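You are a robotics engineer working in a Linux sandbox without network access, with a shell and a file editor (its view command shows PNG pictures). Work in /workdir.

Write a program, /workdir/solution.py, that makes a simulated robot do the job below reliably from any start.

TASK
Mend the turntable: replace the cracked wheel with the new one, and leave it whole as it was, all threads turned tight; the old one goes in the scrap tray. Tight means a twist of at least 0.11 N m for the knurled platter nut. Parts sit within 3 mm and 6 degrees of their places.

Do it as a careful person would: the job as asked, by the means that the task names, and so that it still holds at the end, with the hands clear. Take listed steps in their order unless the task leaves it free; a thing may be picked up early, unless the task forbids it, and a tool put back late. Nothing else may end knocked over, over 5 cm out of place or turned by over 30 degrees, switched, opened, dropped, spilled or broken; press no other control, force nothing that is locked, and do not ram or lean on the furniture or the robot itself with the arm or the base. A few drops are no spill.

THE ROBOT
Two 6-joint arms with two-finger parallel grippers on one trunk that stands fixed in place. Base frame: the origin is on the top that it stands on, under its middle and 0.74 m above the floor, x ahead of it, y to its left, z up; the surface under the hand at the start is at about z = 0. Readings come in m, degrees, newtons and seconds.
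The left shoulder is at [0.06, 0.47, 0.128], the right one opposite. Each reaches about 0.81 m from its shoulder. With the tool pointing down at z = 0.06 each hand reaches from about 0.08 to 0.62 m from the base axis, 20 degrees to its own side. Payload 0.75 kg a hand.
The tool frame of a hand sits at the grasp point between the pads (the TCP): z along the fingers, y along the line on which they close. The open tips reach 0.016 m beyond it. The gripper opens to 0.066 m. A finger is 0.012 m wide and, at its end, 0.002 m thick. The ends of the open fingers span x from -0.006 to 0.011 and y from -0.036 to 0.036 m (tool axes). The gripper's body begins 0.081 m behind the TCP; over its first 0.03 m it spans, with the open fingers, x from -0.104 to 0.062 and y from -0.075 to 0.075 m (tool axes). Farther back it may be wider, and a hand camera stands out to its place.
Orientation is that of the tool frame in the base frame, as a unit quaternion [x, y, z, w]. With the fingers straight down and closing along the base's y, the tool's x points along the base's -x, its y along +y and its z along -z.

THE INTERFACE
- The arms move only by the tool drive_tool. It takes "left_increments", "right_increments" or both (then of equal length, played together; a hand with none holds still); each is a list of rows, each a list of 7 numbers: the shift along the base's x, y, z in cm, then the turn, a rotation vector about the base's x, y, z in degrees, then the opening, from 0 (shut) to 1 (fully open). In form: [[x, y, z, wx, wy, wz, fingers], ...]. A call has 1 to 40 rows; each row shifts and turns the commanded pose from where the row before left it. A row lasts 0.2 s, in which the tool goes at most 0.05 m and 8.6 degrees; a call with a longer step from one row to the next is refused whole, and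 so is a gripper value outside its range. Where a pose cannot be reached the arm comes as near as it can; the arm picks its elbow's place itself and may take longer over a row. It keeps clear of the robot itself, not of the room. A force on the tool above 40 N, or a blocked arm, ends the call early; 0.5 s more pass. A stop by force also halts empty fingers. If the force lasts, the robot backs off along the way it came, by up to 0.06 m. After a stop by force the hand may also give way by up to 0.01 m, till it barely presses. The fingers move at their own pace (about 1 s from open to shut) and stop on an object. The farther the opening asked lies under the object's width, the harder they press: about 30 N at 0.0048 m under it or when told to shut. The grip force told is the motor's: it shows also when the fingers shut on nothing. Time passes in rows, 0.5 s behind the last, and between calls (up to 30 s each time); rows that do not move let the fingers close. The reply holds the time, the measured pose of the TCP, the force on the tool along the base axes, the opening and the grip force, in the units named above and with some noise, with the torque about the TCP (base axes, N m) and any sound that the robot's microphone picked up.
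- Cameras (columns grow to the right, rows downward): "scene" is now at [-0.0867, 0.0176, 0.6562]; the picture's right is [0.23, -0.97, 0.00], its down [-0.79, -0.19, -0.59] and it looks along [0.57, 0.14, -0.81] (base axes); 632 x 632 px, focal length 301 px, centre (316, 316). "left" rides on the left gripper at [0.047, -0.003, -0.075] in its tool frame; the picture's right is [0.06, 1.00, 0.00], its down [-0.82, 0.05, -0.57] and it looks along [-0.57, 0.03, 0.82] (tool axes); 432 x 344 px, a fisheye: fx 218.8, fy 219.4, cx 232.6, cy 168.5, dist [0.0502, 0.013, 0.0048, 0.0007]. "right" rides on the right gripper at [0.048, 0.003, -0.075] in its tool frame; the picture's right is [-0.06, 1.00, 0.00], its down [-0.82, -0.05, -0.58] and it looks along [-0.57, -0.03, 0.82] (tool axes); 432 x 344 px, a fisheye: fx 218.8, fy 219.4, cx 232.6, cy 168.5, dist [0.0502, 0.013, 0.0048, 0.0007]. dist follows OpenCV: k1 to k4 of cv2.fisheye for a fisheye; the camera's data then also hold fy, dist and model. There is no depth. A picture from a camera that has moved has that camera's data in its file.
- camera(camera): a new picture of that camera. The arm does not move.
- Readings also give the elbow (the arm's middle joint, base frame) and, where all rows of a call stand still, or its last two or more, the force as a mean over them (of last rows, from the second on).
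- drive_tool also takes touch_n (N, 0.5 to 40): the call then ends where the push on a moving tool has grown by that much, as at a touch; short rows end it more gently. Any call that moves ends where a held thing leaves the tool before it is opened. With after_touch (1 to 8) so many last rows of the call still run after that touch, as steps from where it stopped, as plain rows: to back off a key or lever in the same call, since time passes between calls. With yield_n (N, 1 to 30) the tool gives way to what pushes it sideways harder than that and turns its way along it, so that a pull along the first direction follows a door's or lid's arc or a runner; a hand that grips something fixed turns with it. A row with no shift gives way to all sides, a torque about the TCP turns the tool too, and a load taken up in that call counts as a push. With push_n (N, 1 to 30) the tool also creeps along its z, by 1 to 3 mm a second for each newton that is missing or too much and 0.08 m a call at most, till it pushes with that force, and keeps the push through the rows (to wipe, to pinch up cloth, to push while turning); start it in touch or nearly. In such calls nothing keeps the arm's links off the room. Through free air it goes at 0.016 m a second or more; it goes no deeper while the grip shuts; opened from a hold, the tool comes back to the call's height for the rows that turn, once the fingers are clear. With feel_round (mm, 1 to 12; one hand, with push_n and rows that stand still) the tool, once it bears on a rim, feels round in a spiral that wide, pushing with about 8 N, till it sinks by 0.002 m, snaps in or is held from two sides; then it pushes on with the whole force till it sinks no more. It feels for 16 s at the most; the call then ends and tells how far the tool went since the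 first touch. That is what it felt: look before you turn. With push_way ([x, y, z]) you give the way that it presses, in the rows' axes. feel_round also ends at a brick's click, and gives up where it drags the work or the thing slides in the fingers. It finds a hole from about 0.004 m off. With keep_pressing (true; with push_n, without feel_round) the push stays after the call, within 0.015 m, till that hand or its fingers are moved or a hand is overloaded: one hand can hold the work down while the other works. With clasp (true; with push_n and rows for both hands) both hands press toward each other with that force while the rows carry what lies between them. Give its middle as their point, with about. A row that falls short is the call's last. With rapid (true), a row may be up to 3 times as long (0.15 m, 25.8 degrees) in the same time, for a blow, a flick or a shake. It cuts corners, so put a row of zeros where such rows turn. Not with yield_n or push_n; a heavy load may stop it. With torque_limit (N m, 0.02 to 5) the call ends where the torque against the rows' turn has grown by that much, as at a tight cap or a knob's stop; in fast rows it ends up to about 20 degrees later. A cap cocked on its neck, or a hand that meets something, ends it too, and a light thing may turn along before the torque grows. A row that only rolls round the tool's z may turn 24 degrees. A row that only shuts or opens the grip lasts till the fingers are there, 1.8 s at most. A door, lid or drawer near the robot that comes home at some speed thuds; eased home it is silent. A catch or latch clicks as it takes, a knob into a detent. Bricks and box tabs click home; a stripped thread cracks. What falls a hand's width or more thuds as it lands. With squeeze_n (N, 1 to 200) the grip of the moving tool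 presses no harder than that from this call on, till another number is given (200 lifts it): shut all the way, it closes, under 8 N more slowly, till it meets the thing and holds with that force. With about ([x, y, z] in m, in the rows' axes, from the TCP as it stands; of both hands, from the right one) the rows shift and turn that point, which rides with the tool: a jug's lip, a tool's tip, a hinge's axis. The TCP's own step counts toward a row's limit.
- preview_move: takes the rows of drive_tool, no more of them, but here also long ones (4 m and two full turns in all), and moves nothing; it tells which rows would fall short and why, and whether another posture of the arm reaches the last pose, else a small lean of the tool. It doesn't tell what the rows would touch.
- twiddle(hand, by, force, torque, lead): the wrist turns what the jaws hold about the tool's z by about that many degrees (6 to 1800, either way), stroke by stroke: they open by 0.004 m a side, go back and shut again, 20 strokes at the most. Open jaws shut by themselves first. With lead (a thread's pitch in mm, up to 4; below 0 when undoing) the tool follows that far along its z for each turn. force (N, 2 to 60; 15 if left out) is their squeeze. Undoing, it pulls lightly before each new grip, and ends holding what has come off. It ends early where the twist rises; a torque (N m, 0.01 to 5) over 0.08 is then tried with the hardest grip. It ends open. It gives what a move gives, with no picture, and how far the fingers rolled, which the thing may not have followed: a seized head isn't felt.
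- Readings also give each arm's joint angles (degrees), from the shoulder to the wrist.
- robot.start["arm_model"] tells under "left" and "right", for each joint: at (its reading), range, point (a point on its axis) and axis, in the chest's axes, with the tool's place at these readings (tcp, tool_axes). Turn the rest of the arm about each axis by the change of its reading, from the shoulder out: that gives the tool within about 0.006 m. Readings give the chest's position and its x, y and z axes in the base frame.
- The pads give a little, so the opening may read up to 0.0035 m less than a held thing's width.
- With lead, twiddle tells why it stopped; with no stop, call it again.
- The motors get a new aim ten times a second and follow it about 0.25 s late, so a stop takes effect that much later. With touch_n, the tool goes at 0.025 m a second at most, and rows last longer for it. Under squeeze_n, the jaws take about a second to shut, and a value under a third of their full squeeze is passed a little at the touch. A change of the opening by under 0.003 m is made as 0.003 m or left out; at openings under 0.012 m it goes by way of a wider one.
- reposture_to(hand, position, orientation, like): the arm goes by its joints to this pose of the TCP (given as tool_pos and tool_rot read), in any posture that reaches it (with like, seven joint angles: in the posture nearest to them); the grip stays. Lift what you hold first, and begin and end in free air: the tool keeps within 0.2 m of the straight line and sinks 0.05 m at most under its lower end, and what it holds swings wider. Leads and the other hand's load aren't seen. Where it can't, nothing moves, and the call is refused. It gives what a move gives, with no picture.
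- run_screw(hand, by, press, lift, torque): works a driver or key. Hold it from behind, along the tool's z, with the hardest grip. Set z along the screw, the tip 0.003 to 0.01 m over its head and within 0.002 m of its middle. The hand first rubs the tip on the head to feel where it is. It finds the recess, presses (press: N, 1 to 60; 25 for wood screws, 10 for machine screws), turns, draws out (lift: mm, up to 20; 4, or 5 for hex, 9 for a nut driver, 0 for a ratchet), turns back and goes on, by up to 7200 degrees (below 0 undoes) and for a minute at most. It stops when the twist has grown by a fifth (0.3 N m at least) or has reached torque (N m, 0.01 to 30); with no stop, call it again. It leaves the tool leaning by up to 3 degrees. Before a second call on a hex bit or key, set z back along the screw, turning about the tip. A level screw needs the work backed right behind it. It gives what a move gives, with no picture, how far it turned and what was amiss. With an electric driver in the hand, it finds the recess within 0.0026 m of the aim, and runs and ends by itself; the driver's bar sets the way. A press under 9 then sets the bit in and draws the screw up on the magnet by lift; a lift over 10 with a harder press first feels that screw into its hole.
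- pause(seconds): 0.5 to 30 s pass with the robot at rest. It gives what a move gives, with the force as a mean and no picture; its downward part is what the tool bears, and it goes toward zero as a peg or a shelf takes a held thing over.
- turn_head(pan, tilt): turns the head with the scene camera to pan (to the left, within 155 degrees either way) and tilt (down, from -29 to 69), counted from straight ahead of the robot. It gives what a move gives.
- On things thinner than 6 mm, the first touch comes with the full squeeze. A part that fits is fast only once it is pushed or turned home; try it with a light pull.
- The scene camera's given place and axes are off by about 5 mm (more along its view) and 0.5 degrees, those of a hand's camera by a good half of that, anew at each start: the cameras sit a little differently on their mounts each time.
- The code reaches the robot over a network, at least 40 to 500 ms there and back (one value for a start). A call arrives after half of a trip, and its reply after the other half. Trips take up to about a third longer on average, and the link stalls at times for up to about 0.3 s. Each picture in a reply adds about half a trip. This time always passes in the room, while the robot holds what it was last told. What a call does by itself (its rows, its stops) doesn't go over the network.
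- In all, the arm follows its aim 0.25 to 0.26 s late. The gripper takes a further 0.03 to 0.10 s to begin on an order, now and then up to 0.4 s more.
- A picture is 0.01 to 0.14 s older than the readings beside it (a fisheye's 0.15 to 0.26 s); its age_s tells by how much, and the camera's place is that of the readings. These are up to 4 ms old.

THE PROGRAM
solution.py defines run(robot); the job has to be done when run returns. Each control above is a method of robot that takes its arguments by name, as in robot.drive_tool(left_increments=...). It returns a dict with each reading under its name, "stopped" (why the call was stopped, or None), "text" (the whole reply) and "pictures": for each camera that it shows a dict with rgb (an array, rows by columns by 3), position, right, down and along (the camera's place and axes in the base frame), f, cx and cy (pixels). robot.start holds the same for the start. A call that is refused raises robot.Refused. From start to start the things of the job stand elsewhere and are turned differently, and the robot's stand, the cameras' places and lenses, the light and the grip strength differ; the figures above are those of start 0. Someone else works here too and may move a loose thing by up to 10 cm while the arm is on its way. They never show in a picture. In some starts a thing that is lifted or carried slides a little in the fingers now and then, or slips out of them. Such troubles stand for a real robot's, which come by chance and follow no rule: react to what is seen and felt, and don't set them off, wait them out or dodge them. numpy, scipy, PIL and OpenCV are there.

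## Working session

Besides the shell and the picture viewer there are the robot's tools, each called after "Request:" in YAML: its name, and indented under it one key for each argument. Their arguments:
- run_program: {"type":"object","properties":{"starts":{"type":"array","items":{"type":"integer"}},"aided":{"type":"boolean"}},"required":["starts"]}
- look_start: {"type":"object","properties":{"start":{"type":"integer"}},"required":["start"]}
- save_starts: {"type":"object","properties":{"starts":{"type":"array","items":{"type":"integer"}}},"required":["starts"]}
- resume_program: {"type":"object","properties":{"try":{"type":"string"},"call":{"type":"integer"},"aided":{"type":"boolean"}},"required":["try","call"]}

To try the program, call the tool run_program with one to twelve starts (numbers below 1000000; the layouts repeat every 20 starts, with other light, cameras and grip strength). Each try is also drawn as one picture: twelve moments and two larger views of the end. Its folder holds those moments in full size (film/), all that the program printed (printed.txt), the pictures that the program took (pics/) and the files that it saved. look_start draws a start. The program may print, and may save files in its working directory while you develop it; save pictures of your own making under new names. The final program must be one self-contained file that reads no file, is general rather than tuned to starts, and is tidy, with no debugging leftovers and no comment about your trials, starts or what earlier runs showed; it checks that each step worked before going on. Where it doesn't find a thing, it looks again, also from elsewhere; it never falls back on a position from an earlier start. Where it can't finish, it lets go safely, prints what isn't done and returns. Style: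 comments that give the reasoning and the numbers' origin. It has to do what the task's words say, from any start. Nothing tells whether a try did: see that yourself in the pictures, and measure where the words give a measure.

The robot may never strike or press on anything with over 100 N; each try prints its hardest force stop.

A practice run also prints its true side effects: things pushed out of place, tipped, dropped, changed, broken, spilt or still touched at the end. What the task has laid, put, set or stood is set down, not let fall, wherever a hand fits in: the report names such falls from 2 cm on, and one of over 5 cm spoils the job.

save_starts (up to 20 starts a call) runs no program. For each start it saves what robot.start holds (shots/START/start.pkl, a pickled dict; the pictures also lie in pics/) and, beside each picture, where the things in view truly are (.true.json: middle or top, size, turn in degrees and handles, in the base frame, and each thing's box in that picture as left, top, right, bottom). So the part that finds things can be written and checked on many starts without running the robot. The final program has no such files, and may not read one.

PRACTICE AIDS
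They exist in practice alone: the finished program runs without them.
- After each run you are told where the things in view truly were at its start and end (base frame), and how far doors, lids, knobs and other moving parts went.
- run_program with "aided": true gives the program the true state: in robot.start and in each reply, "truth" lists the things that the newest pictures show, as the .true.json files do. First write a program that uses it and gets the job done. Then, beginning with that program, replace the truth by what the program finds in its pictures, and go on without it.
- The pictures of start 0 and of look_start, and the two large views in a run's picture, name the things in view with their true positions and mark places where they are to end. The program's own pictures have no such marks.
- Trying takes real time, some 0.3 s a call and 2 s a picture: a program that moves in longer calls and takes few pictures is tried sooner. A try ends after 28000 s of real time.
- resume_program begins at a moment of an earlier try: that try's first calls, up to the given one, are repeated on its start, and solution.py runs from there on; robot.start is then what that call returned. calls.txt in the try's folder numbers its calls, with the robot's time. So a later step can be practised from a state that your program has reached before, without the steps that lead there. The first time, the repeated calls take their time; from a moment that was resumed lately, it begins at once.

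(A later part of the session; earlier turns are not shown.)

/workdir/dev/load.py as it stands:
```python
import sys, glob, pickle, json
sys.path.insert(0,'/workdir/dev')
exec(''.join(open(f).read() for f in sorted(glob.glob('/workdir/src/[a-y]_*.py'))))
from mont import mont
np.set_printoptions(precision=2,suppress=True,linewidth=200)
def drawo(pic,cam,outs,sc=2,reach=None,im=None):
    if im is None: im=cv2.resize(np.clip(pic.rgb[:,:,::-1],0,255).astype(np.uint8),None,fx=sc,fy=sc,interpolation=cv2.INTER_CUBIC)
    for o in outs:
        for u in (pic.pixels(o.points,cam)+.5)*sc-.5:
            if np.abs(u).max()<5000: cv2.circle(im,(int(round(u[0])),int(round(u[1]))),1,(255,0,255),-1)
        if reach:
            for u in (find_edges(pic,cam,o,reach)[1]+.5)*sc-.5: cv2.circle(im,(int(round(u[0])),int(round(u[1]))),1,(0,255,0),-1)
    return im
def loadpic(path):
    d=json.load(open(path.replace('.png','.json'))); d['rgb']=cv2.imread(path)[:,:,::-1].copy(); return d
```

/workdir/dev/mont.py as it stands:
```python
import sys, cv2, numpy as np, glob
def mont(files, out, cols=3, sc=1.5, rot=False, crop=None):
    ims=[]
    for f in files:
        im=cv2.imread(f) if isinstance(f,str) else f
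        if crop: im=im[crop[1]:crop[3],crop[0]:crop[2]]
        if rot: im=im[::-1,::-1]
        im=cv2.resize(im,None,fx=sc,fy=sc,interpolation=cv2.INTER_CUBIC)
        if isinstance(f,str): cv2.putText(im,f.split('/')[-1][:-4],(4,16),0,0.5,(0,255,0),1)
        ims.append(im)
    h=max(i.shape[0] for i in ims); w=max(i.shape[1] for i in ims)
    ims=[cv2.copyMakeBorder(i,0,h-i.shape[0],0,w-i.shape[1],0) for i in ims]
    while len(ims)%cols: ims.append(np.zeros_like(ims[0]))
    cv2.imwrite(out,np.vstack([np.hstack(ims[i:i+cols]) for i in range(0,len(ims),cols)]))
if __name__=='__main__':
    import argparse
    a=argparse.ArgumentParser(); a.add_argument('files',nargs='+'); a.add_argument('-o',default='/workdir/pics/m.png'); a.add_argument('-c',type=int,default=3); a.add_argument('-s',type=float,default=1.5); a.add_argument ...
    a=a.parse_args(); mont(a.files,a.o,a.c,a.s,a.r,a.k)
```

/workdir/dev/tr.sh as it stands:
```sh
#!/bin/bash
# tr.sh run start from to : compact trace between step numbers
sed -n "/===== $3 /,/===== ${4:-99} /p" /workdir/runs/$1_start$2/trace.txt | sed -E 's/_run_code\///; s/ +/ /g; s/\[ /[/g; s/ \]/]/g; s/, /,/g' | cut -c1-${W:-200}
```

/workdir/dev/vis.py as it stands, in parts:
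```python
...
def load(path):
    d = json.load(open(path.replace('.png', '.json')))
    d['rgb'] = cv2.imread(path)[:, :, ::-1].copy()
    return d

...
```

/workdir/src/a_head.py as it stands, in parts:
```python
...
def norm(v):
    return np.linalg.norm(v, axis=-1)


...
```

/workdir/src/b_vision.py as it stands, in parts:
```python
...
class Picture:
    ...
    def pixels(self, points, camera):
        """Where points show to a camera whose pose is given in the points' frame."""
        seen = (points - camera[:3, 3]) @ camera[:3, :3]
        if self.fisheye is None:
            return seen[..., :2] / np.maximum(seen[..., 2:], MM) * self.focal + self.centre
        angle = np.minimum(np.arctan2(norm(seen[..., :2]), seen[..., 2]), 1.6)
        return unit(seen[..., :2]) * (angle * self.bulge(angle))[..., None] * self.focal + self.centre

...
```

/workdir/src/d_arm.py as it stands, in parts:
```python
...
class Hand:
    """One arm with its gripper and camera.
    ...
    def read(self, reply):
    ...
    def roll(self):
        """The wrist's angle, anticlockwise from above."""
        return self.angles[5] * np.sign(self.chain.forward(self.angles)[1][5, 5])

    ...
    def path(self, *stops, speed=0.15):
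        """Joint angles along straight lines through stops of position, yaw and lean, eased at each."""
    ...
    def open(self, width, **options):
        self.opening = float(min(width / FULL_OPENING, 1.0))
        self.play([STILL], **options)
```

View /workdir/pics/m.png

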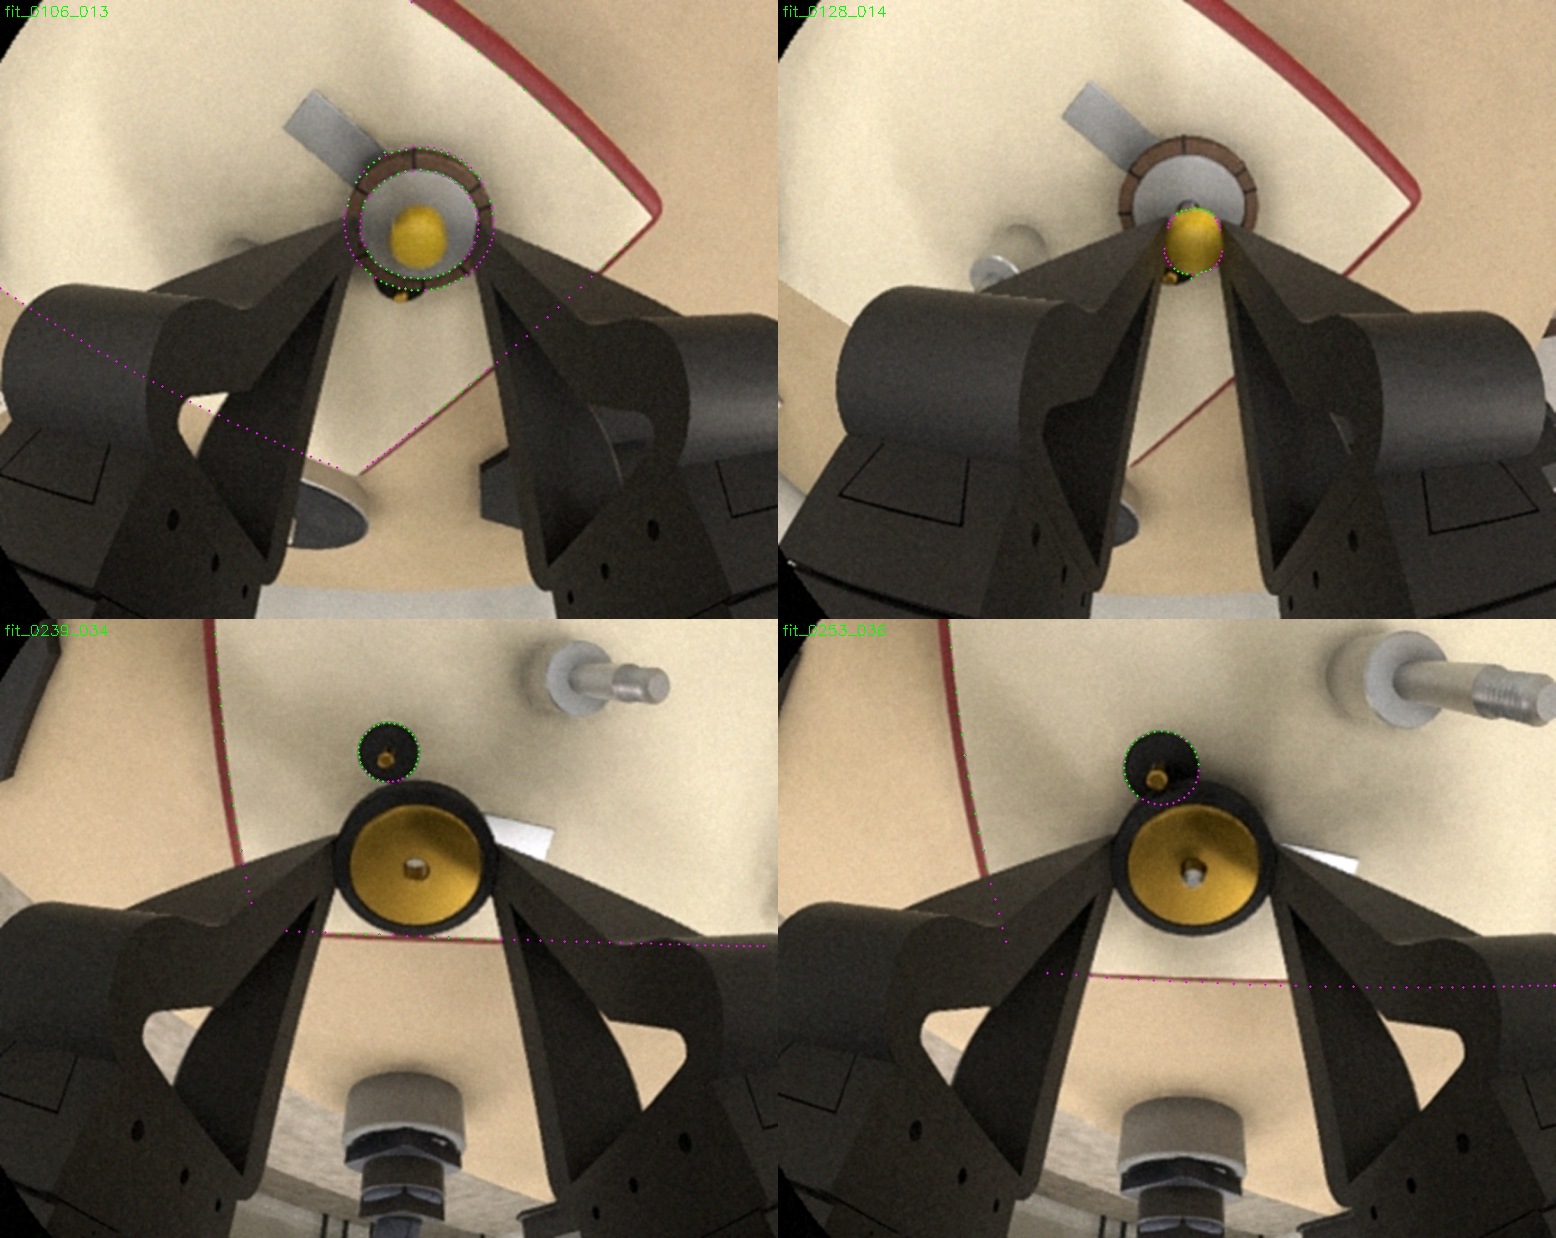

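```bash
cd /workdir && W=170 dev/tr.sh 011 5 6 7 | grep -n -A40 'slide_on/travel/arrive' | head -42; ls runs/011_start5/fit_02* runs/011_start16/fit_0[12]* | tr '\n' ' '
```

```text
73: 238 403.4 L slide_on/travel/arrive n=37 p=[208.9 175.6 119.7] F=[1.1,-1.1,2.5] Tz=-0.01 w=38.0 q6=66.9 
74- 239 404.6 L travel/arrive/creep n=3 p=[206. 178.4 108.3] F=[1.5,-1.2,2.4] Tz=0.0 w=38.0 q6=67.3 
75- creep miss [0.43 -0.17 -0.05]
76- 240 cam left look/see_case/look
77- TRUTH new wheel (0.206,0.18,0.097) 108.0 0
78- fit 55 0.47 moved [-0.27 -0.26 0.] [-0.05 0.07 -0.11]
79- case [254.14 119.88] -85.5 tool in case [-63.41 -45.98 110.2] tilt [0.08 0.2] offs [0. -0.13 -0.16 -1.29 0.17 -0.] shift [-6.5 -0.5 0.45]
80- fit 83 0.84 moved [-0.01 -0.1 0.08] [0.27 0.17 0.]
81- held new wheel [1.31 0.07 17.16] tilt [0.34 0.3] off seat [-0.46 -0.23 32.03]
82- 241 406.0 L fit_wheel/slide_on/creep n=3 p=[206.2 177.9 97.8] F=[0.1,1.1,0.9] Tz=0.0 w=38.0 q6=67.1 
83- creep miss [0.1 0.13 0.48]
84- 242 cam left look/see_case/look
85- TRUTH new wheel (0.206,0.18,0.087) 108.0 0
86- fit 47 0.46 moved [-8.58 10.83 -16.5] [-0.01 0.88 0.01]
87- case [254.14 119.88] -85.6 tool in case [-72.91 -45.95 80.19] tilt [-0.54 0.04] offs [0. 0.05 0.13 -1.42 0.08 -0.] shift [-7.01 8.12 -16.72]
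88- fit 87 0.88 moved [0.02 -0.03 0.04] [0.28 0.12 0.]
89- held new wheel [1.29 0.09 17.21] tilt [0.64 0.22] off seat [-10.17 -0.22 1.98]
90- 243 407.8 L fit_wheel/slide_on/creep n=5 p=[207.2 168.6 98.] F=[-0.1,1.0,1.9] Tz=0.03 w=38.0 q6=67.4 
91- 244 409.2 L fit_wheel/slide_on/creep n=4 p=[207.3 166.8 98.2] F=[0.6,-0.9,1.8] Tz=-0.04 w=38.0 q6=66.8 
92- 245 410.6 L fit_wheel/slide_on/creep n=4 p=[207.4 166.8 97.9] F=[0.1,-1.9,1.6] Tz=-0.01 w=38.0 q6=67.1 
93- 246 412.0 L fit_wheel/slide_on/creep n=4 p=[207.5 166.7 97.9] F=[1.6,-1.8,2.2] Tz=-0.02 w=38.0 q6=67.1 
94- creep miss [-0.23 1.2 15.95]
95- 247 413.0 L fit_wheel/slide_on/press n=2 p=[207.6 166.9 96.7] F=[0.2,-0.1,1.8] Tz=0.03 w=38.0 q6=67.1 
96- 248 414.0 L fit_wheel/slide_on/press n=2 p=[206.7 168.2 94.6] F=[1.4,-1.4,3.7] Tz=-0.01 w=38.0 q6=67.1 
97- 249 415.0 L fit_wheel/slide_on/press n=2 p=[206.6 168.3 91.9] F=[0.0,0.8,2.2] Tz=0.01 w=38.0 q6=67.1 
98- 250 416.0 L fit_wheel/slide_on/press n=2 p=[206.8 168.3 90.6] F=[-0.9,2.3,3.9] Tz=-0.01 w=38.0 q6=67.1 
99- 251 417.0 L fit_wheel/slide_on/press n=2 p=[206.8 168.3 90.6] F=[-1.1,1.8,6.3] Tz=0.01 w=38.0 q6=67.1 
100- 252 418.1 L fit_wheel/slide_on/press n=2 p=[206.9 168.3 90.5] F=[-3.4,6.0,13.7] Tz=-0.03 w=38.0 q6=67.2 
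101- press True at [203.31 179.3 72.89] goal [203.19 179.63 68.21]
102- 253 cam left look/see_case/look
103- TRUTH new wheel (0.207,0.17,0.079) 107.0 1
104- fit 43 0.42 moved [-8.5 2.07 6.39] [3.76 -4.18 -0.13]
105-Traceback (most recent call last):
106- File "solution.py",line 1317,in run
107- step()
108- ~~~~^^
109- File "solution.py",line 1201,in fit_wheel
110- self.slide_on()
111- ~~~~~~~~~~~~~^^
112- File "solution.py",line 1093,in slide_on
113- look()
runs/011_start16/fit_0101_011.jpg runs/011_start16/fit_0108_012.jpg runs/011_start16/fit_0111_013.jpg runs/011_start16/fit_0114_014.jpg runs/011_start16/fit_0117_015.jpg runs/011_start16/fit_0119_016.jpg runs/011_start16/fit_0145_017.jpg runs/011_start16/fit_0160_018.jpg runs/011_start16/fit_0163_019.jpg runs/011_start16/fit_0166_020.jpg runs/011_start16/fit_0170_021.jpg runs/011_start16/fit_0192_022.jpg runs/011_start16/fit_0199_023.jpg runs/011_start16/fit_0202_024.jpg runs/011_start16/fit_0205_025.jpg runs/011_start16/fit_0207_026.jpg runs/011_start16/fit_0211_027.jpg runs/011_start5/fit_0201_023.jpg runs/011_start5/fit_0204_024.jpg runs/011_start5/fit_0206_025.jpg runs/011_start5/fit_0210_026.jpg runs/011_start5/fit_0227_027.jpg runs/011_start5/fit_0230_028.jpg runs/011_start5/fit_0232_029.jpg runs/011_start5/fit_0237_030.jpg runs/011_start5/fit_0240_031.jpg runs/011_start5/fit_0240_032.jpg runs/011_start5/fit_0242_033.jpg runs/011_start5/fit_0242_034.jpg runs/011_start5/fit_0253_035.jpg 
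```

View /workdir/runs/011_start17/film.png

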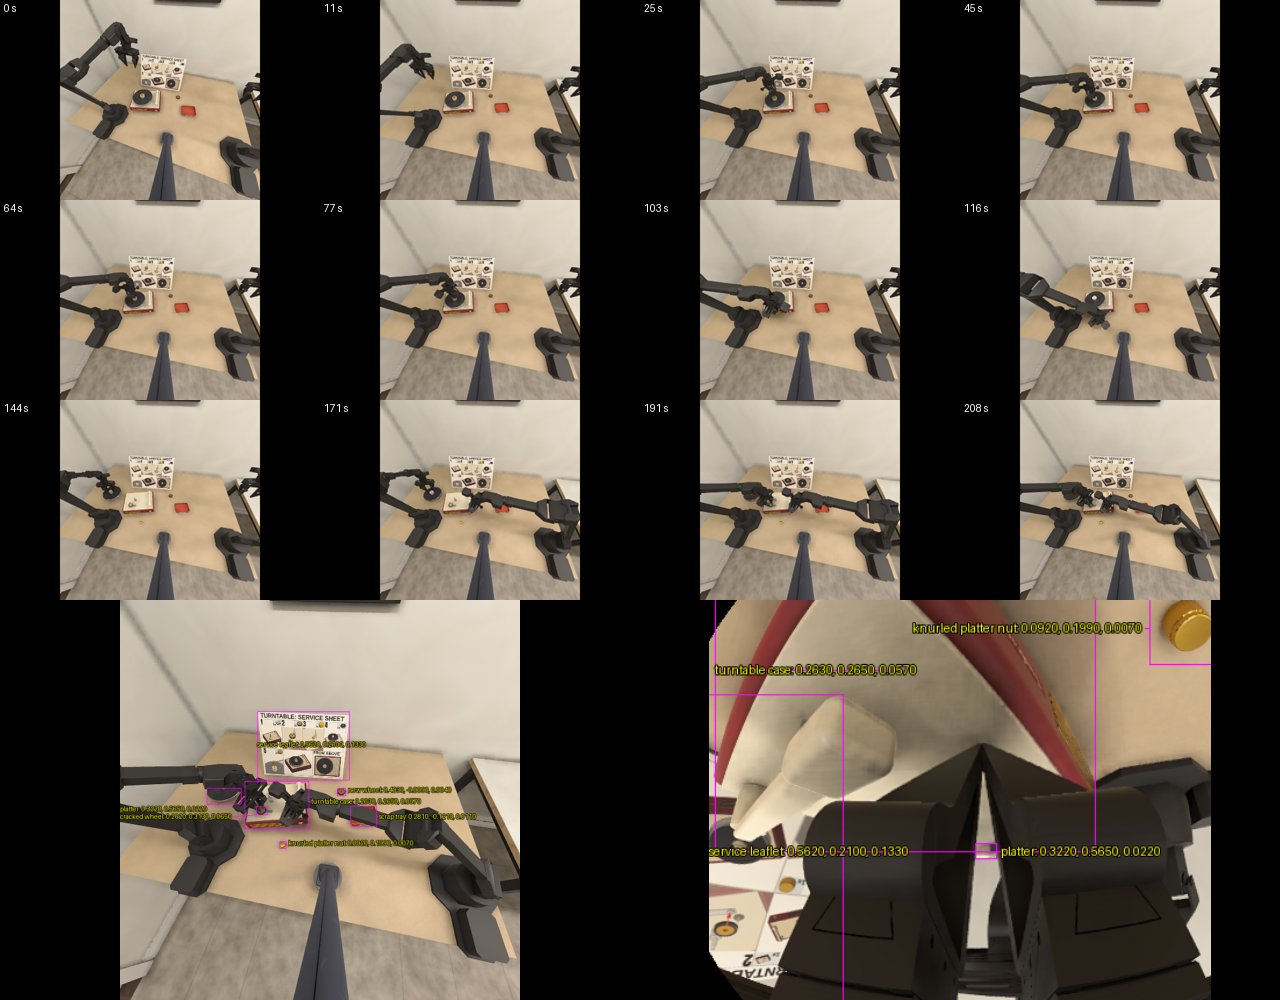

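View /workdir/runs/011_start16/film.png

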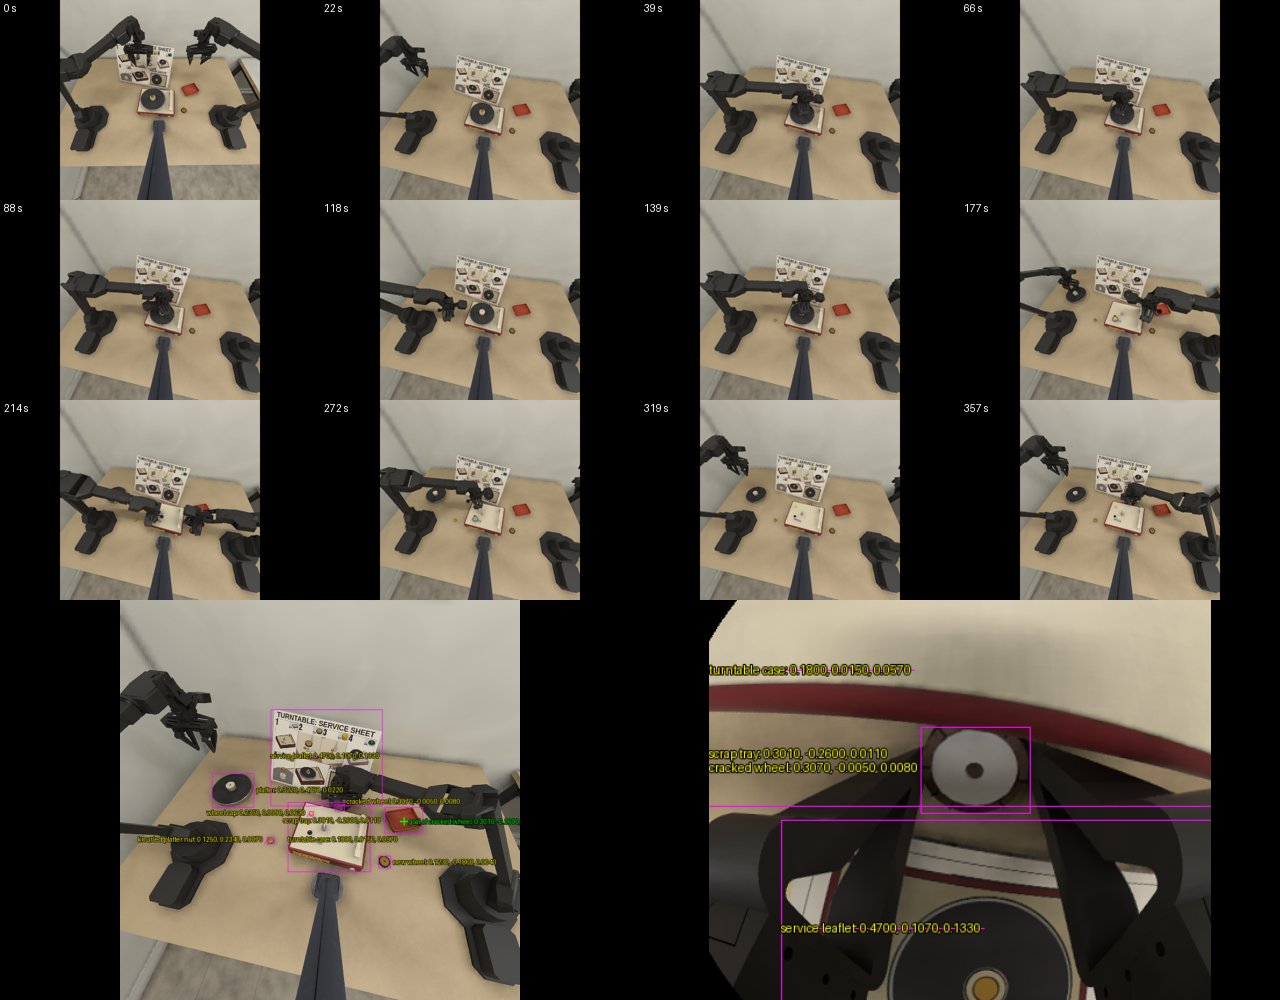

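```bash
cd /workdir && ls runs/011_start17/film runs/011_start17/pics | tr '\n' ' '; cat runs/011_start17/printed.txt; tail -15 runs/011_start17/calls.txt | cut -c1-200
```

```text
runs/011_start17/film: 00_0s.png 01_11s.png 02_25s.png 03_45s.png 04_64s.png 05_77s.png 06_103s.png 07_116s.png 08_144s.png 09_171s.png 10_191s.png 11_208s.png  runs/011_start17/pics: 000_left.json 000_left.png 000_right.json 000_right.png 000_scene.json 000_scene.png 005_scene.json 005_scene.png 008_left.json 008_left.png 010_left.json 010_left.png 013_left.json 013_left.png 016_right.json 016_right.png 018_right.json 018_right.png 020_right.json 020_right.png 024_left.json 024_left.png 029_left.json 029_left.png 031_left.json 031_left.png 075_left.json 075_left.png 094_left.json 094_left.png 096_left.json 096_left.png 101_left.json 101_left.png 120_right.json 120_right.png 129_left.json 129_left.png 133_left.json 133_left.png 135_left.json 135_left.png 152_left.json 152_left.png 153_scene.json 153_scene.png 0 prepare 0; 1 plan 18; 2 remove_nut 18; 3 remove_platter 72; 4 remove_cap 91; FAILED Stopped('stopped in row 5 (right hand): the force on the tool passed its limit at 40 N (the readings are from after the stop); the commanded pose is now the measured one')
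113 191.8 s drive_tool
114 195.4 s drive_tool
115 196.4 s drive_tool
116 197.4 s drive_tool
117 198.4 s drive_tool
118 199.4 s drive_tool
119 200.4 s drive_tool
120 201.4 s drive_tool
121 202.4 s drive_tool
122 203.5 s drive_tool
123 204.5 s drive_tool
124 206.1 s drive_tool
125 207.7 s drive_tool
126 207.8 s camera
127 207.9 s camera
```

```bash
cd /workdir && python3 - <<'E'
import cv2,numpy as np
a=cv2.imread('runs/011_start17/pics/135_left.png');b=cv2.imread('runs/011_start17/pics/152_left.png');c=cv2.imread('runs/011_start17/pics/153_scene.png');d=cv2.imread('runs/011_start17/film/10_191s.png')
print(d.shape)
f=lambda x:cv2.resize(x,(778,620),interpolation=cv2.INTER_CUBIC)
cv2.imwrite('pics/m.png',np.vstack([np.hstack([f(a),f(b)]),np.hstack([f(d[230:400,150:364]),f(c[230:400,150:364])])]))
E
```

```text
(400, 640, 3)
```

View /workdir/pics/m.png

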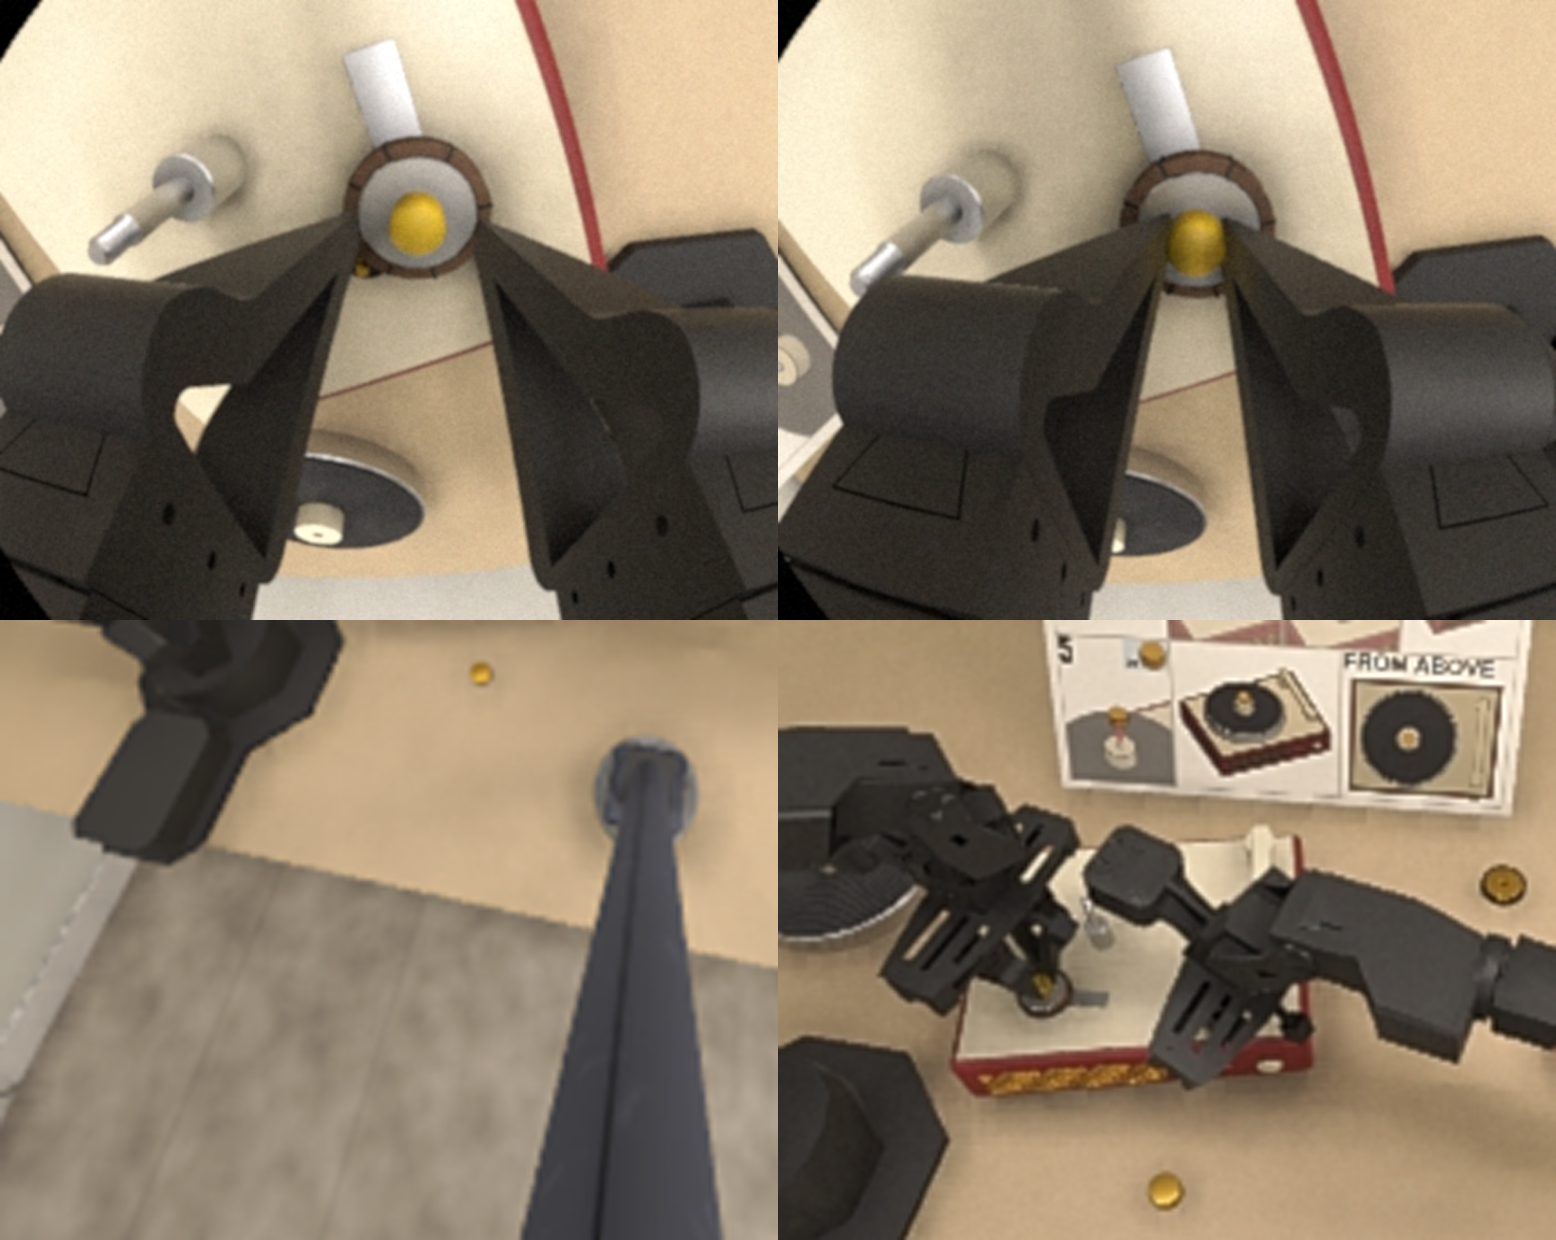

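```bash
cd /workdir && python3 - <<'E'
import json,glob,numpy as np
f=sorted(glob.glob('shots/16/pics/*scene*.true.json'))[0]
for t in json.load(open(f)) if isinstance(json.load(open(f)),list) else json.load(open(f)).values(): print(t)
L=np.array([.06,.47]);R=np.array([.06,-.47])
for s in range(20):
    T={}
    for f in glob.glob(f'shots/{s}/pics/*.true.json'):
        d=json.load(open(f)); d=d if isinstance(d,list) else d['things']
        for t in d:
            if 'centre' in t: T[t['name']]=t
    c=T['turntable case']; lf=T['service leaflet']; n=np.array(T['knurled platter nut']['centre'][:2]); w=np.array(T['new wheel']['centre'][:2]); tr=np.array(T['scrap tray']['centre'][:2])
    y=np.radians(lf['yaw']); loc=lambda p: np.round(np.array([[np.cos(y),np.sin(y)],[-np.sin(y),np.cos(y)]])@(p-np.array(lf['centre'][:2])),3)
    print(s,c['centre'][:2],c['yaw'],'leaf',lf['centre'],lf['yaw'],lf['size'],'nut',loc(n),'wheel',loc(w),np.round([np.linalg.norm(w-L),np.linalg.norm(w-R)],2),'tray',loc(tr),np.round([np.linalg.norm(tr-L),np.linalg.norm(tr-R)],2))
E
```

```text
0.0
[{'name': 'turntable case', 'centre': [0.18, 0.015, 0.057], 'size': [0.26, 0.2, 0.114], 'yaw': -95.0, 'tilt': 0, 'foot_top_z': [0.0, 0.114], 'box': [243, 279, 362, 370]}, {'name': 'new wheel', 'centre': [0.123, -0.186, 0.004], 'size': [0.04, 0.04, 0.008], 'yaw': 3.0, 'tilt': 0, 'foot_top_z': [0.0, 0.008], 'box': [382, 340, 400, 357]}, {'name': 'platter', 'centre': [0.182, 0.041, 0.084], 'size': [0.172, 0.172, 0.043], 'yaw': -95.0, 'tilt': 0, 'foot_top_z': [0.062, 0.105], 'box': [254, 279, 332, 352]}, {'name': 'knurled platter nut', 'centre': [0.182, 0.041, 0.113], 'size': [0.024, 0.024, 0.014], 'yaw': -95.0, 'tilt': 0, 'foot_top_z': [0.106, 0.12], 'box': [287, 299, 298, 312]}, {'name': 'scrap tray', 'top':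 [0.301, -0.26, 0.004], 'size': [0.108, 0.078], 'yaw': 111.0}, {'name': 'service leaflet', 'centre': [0.45, 0.112, 0.133], 'size': [0.42, 0.193, 0.265], 'yaw': -103.0, 'tilt': 0, 'foot_top_z': [0.0, 0.265], 'box': [175, 132, 362, 282]}, {'name': 'scrap tray', 'centre': [0.301, -0.26, 0.011], 'size': [0.12, 0.09, 0.022], 'yaw': 111.0, 'tilt': 0, 'foot_top_z': [0.0, 0.022], 'box': [384, 262, 440, 304]}]
0 [0.259, 0.189] -43.0 leaf [0.666, 0.122, 0.133] -104.0 [0.42, 0.193, 0.265] nut [ 0.022 -0.434] wheel [ 0.371 -0.353] [0.65 0.36] tray [ 0.288 -0.183] [0.68 0.51]
1 [0.215, 0.178] -61.0 leaf [0.503, 0.102, 0.133] -92.0 [0.42, 0.193, 0.265] nut [-0.088 -0.303] wheel [ 0.189 -0.346] [0.55 0.41] tray [ 0.275 -0.219] [0.67 0.37]Traceback (most recent call last):
  File "<stdin>", line 11, in <module>
KeyError: 'scrap tray'
```

```bash
cd /workdir && cat > dev/lay.py <<'E'
import json,glob,numpy as np
def truth(s):
    T={}
    for f in glob.glob(f'/workdir/shots/{s}/pics/*.true.json'):
        d=json.load(open(f)); d=[v for v in d.values() if isinstance(v,list)][0]
        for t in d:
            if 'centre' in t: T[t['name']]=t
    return T
if __name__=='__main__':
  L=np.array([.06,.47]);R=np.array([.06,-.47]); np.set_printoptions(precision=2,suppress=True)
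  for s in range(20):
    T=truth(s)
    c=T['turntable case']; lf=T['service leaflet']; n=np.array(T['knurled platter nut']['centre'][:2]); g=lambda k:np.array(T[k]['centre'][:2]) if k in T else np.full(2,np.nan); w=g('new wheel'); tr=g('scrap tray')
    y=np.radians(lf['yaw']); loc=lambda p: np.array([[np.cos(y),np.sin(y)],[-np.sin(y),np.cos(y)]])@(p-np.array(lf['centre'][:2]))+[0,.0965]
    D=lambda p:np.array([np.linalg.norm(p-L),np.linalg.norm(p-R)])
    print(s,c['centre'][:2],c['yaw'],D(n),'leaf',lf['centre'][:2],lf['yaw'],'nut',loc(n),'wheel',w,loc(w),D(w),'tray',tr,loc(tr),D(tr))
E
python3 dev/lay.py
```

```text
0 [0.259, 0.189] -43.0 [0.32 0.7 ] leaf [0.666, 0.122] -104.0 nut [ 0.02 -0.34] wheel [ 0.23 -0.15] [ 0.37 -0.26] [0.65 0.36] tray [ 0.42 -0.11] [ 0.29 -0.09] [0.68 0.51]
1 [0.215, 0.178] -61.0 [0.3  0.69] leaf [0.503, 0.102] -92.0 nut [-0.09 -0.21] wheel [ 0.15 -0.07] [ 0.19 -0.25] [0.55 0.41] tray [ 0.28 -0.17] [ 0.27 -0.12] [0.67 0.37]
2 [0.258, 0.226] -87.0 [0.29 0.75] leaf [0.579, 0.154] -83.0 nut [-0.14 -0.21] wheel [ 0.19 -0.05] [ 0.15 -0.31] [0.54 0.44] tray [nan nan] [nan nan] [nan nan]
3 [0.389, 0.087] -84.0 [0.48 0.67] leaf [0.662, 0.108] -86.0 nut [-0.02 -0.18] wheel [ 0.17 -0.15] [ 0.23 -0.41] [0.63 0.34] tray [ 0.36 -0.17] [ 0.25 -0.23] [0.7  0.42]Traceback (most recent call last):
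  File "/workdir/dev/lay.py", line 13, in <module>
    c=T['turntable case']; lf=T['service leaflet']; n=np.array(T['knurled platter nut']['centre'][:2]); g=lambda k:np.array(T[k]['centre'][:2]) if k in T else np.full(2,np.nan); w=g('new wheel'); tr=g('scrap tray')
                              ~^^^^^^^^^^^^^^^^^^^
KeyError: 'service leaflet'
```

```bash
cd /workdir && sed -i "s/lf=T\['service leaflet'\]/lf=T.get('service leaflet',dict(centre=[np.nan]*3,yaw=0))/; s/n=np.array(T\['knurled platter nut'\]\['centre'\]\[:2\])/n=np.array(c['centre'][:2])-.026*np.array([np.cos(np.radians(c['yaw'])),np.sin(np.radians(c['yaw']))])/" dev/lay.py && python3 dev/lay.py
```

```text
0 [0.259, 0.189] -43.0 [0.32 0.7 ] leaf [0.666, 0.122] -104.0 nut [ 0.02 -0.34] wheel [ 0.23 -0.15] [ 0.37 -0.26] [0.65 0.36] tray [ 0.42 -0.11] [ 0.29 -0.09] [0.68 0.51]
1 [0.215, 0.178] -61.0 [0.3  0.69] leaf [0.503, 0.102] -92.0 nut [-0.09 -0.21] wheel [ 0.15 -0.07] [ 0.19 -0.25] [0.55 0.41] tray [ 0.28 -0.17] [ 0.27 -0.12] [0.67 0.37]
2 [0.258, 0.226] -87.0 [0.29 0.75] leaf [0.579, 0.154] -83.0 nut [-0.14 -0.21] wheel [ 0.19 -0.05] [ 0.15 -0.31] [0.54 0.44] tray [nan nan] [nan nan] [nan nan]
3 [0.389, 0.087] -84.0 [0.48 0.67] leaf [0.662, 0.108] -86.0 nut [-0.02 -0.18] wheel [ 0.17 -0.15] [ 0.23 -0.41] [0.63 0.34] tray [ 0.36 -0.17] [ 0.25 -0.23] [0.7  0.42]
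4 [0.292, 0.24] -67.0 [0.3  0.77] leaf [nan, nan] 0 nut [nan nan] wheel [0.32 0.01] [nan nan] [0.53 0.54] tray [ 0.39 -0.16] [nan nan] [0.71 0.45]
5 [0.26, 0.121] -85.0 [0.38 0.65] leaf [0.651, 0.155] -82.0 nut [-0.05 -0.29] wheel [ 0.26 -0.19] [ 0.29 -0.34] [0.69 0.34] tray [ 0.43 -0.1 ] [ 0.22 -0.16] [0.68 0.52]
6 [0.295, 0.064] -94.0 [0.45 0.61] leaf [0.602, -0.111] -90.0 nut [-0.2  -0.21] wheel [ 0.16 -0.18] [ 0.06 -0.34] [0.65 0.31] tray [ 0.33 -0.2 ] [ 0.09 -0.18] [0.72 0.38]
7 [0.184, 0.233] -73.0 [0.24 0.74] leaf [nan, nan] 0 nut [nan nan] wheel [ 0.16 -0.1 ] [nan nan] [0.58 0.38] tray [ 0.3  -0.11] [nan nan] [0.63 0.44]
8 [0.27, 0.054] -142.0 [0.46 0.59] leaf [0.591, 0.052] -92.0 nut [-0.01 -0.2 ] wheel [ 0.26 -0.29] [ 0.36 -0.22] [0.79 0.27] tray [ 0.38 -0.28] [ 0.34 -0.1 ] [0.82 0.37]
9 [0.343, 0.222] -79.0 [0.36 0.77] leaf [0.602, 0.214] -92.0 nut [-0.02 -0.17] wheel [0.32 0.02] [ 0.21 -0.18] [0.52 0.55] tray [ 0.44 -0.08] [ 0.3  -0.06] [0.67 0.54]
10 [0.361, 0.172] -52.0 [0.4  0.72] leaf [0.675, 0.055] -91.0 nut [-0.13 -0.24] wheel [ 0.17 -0.09] [ 0.15 -0.4 ] [0.57 0.4 ] tray [ 0.37 -0.21] [ 0.27 -0.2 ] [0.75 0.41]
11 [0.386, 0.093] -87.0 [0.48 0.67] leaf [0.645, -0.043] -87.0 nut [-0.18 -0.16] wheel [ 0.33 -0.13] [ 0.07 -0.22] [0.66 0.43] tray [ 0.18 -0.07] [-0.   -0.37] [0.55 0.42]
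12 [0.274, 0.234] -123.0 [0.31 0.76] leaf [0.587, 0.222] -94.0 nut [-0.01 -0.2 ] wheel [ 0.14 -0.08] [ 0.33 -0.32] [0.56 0.4 ] tray [nan nan] [nan nan] [nan nan]
13 [0.281, 0.156] -156.0 [0.39 0.68] leaf [0.596, 0.045] -99.0 nut [-0.07 -0.21] wheel [ 0.31 -0.07] [ 0.15 -0.17] [0.59 0.47] tray [ 0.34 -0.2 ] [ 0.29 -0.12] [0.73 0.39]
14 [0.219, 0.142] -103.0 [0.34 0.66] leaf [0.644, 0.123] -88.0 nut [-0.06 -0.32] wheel [ 0.29 -0.15] [ 0.27 -0.27] [0.66 0.39] tray [ 0.42 -0.11] [ 0.23 -0.14] [0.68 0.51]
15 [0.252, 0.259] -126.0 [0.28 0.78] leaf [0.58, 0.194] -83.0 nut [-0.12 -0.2 ] wheel [0.35 0.06] [ 0.11 -0.15] [0.5 0.6] tray [nan nan] [nan nan] [nan nan]
16 [0.18, 0.015] -95.0 [0.45 0.53] leaf [0.45, 0.112] -103.0 nut [ 0.13 -0.15] wheel [ 0.12 -0.19] [ 0.36 -0.16] [0.66 0.29] tray [ 0.3  -0.26] [0.4  0.04] [0.77 0.32]
17 [0.263, 0.265] -75.0 [0.27 0.79] leaf [0.562, 0.21] -85.0 nut [-0.11 -0.2 ] wheel [ 0.4  -0.01] [ 0.2  -0.08] [0.59 0.57] tray [ 0.28 -0.12] [ 0.31 -0.21] [0.63 0.41]
18 [0.248, 0.111] -65.0 [0.38 0.63] leaf [0.64, 0.113] -98.0 nut [ 0.03 -0.31] wheel [0.45 0.05] [ 0.09 -0.09] [0.57 0.65] tray [ 0.36 -0.17] [ 0.32 -0.14] [0.71 0.42]
19 [0.295, 0.174] -65.0 [0.35 0.7 ] leaf [0.619, 0.02] -76.0 nut [-0.25 -0.19] wheel [ 0.23 -0.17] [ 0.09 -0.33] [0.66 0.34] tray [ 0.35 -0.1 ] [ 0.05 -0.19] [0.63 0.47]
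```

```bash
cd /workdir && cat > dev/looks.py <<'E'
"""pairs Hand.look records of a run with its picture files"""
import re,glob,pickle,os
def looks(run,G):
    L=pickle.load(open(f'/workdir/runs/{run}/looks.pkl','rb'))
    cams=[(int(m[1]),m[2],m[3]) for m in (re.match(r'\s*(\d+) cam (\w+) (\S*)',l) for l in open(f'/workdir/runs/{run}/trace.txt')) if m]
    files=[f for f in sorted(glob.glob(f'/workdir/runs/{run}/pics/*.png'),key=lambda f:int(os.path.basename(f).split('_')[0])) if not os.path.basename(f).startswith('000_')]
    # align from the end for resumed runs
    for off in range(len(files)-len(cams)+1):
        if all(f.endswith(f'_{c[1]}.png') for f,c in zip(files[off:],cams)) and (off==0 and cams[0][0]<8 or len(files)-len(cams)-off in (0,2)): break
    out={}
    for (n,side,who),f in zip(cams,files[off:]):
        if n in L:
            d=dict(L[n]); p=G['Picture'](G['loadpic'](f),d['gains']); p.camera=d['camera'].copy()
            np=G['np'];cv2=G['cv2']
            for corners in G['on_fingers'](G['FINGER_COVER'],d['width']):
                border=np.linspace(corners,np.roll(corners,-1,axis=0),6,axis=1).reshape(-1,3)
                border=[np.round(p.pixels(border,d['mount'])).astype(np.int32)]
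                cv2.fillPoly(p.clear,border,0); cv2.polylines(p.clear,border,True,0,3)
            d.update(pic=p,file=f,who=who); out[n]=d
    return out
E
cat > /tmp/t.py <<'E'
exec(open('/workdir/dev/load.py').read())
from looks import looks
ims=[]
for r,ns in (('011_start0',(104,145,148,236,253)),('011_start5',(240,242,253)),('011_start16',(160,163,166,170))):
    L=looks(r,globals())
    for n in ns: ims.append(np.clip(L[n]['pic'].rgb[:200,:,::-1],0,255).astype(np.uint8))
ims=[cv2.resize(i,None,fx=1.2,fy=1.2,interpolation=cv2.INTER_CUBIC) for i in ims]
cv2.imwrite('/workdir/pics/m.png',np.vstack([np.hstack(ims[i:i+3]) for i in range(0,12,3)]))
E
python3 /tmp/t.py
```

```text
(no output)
```

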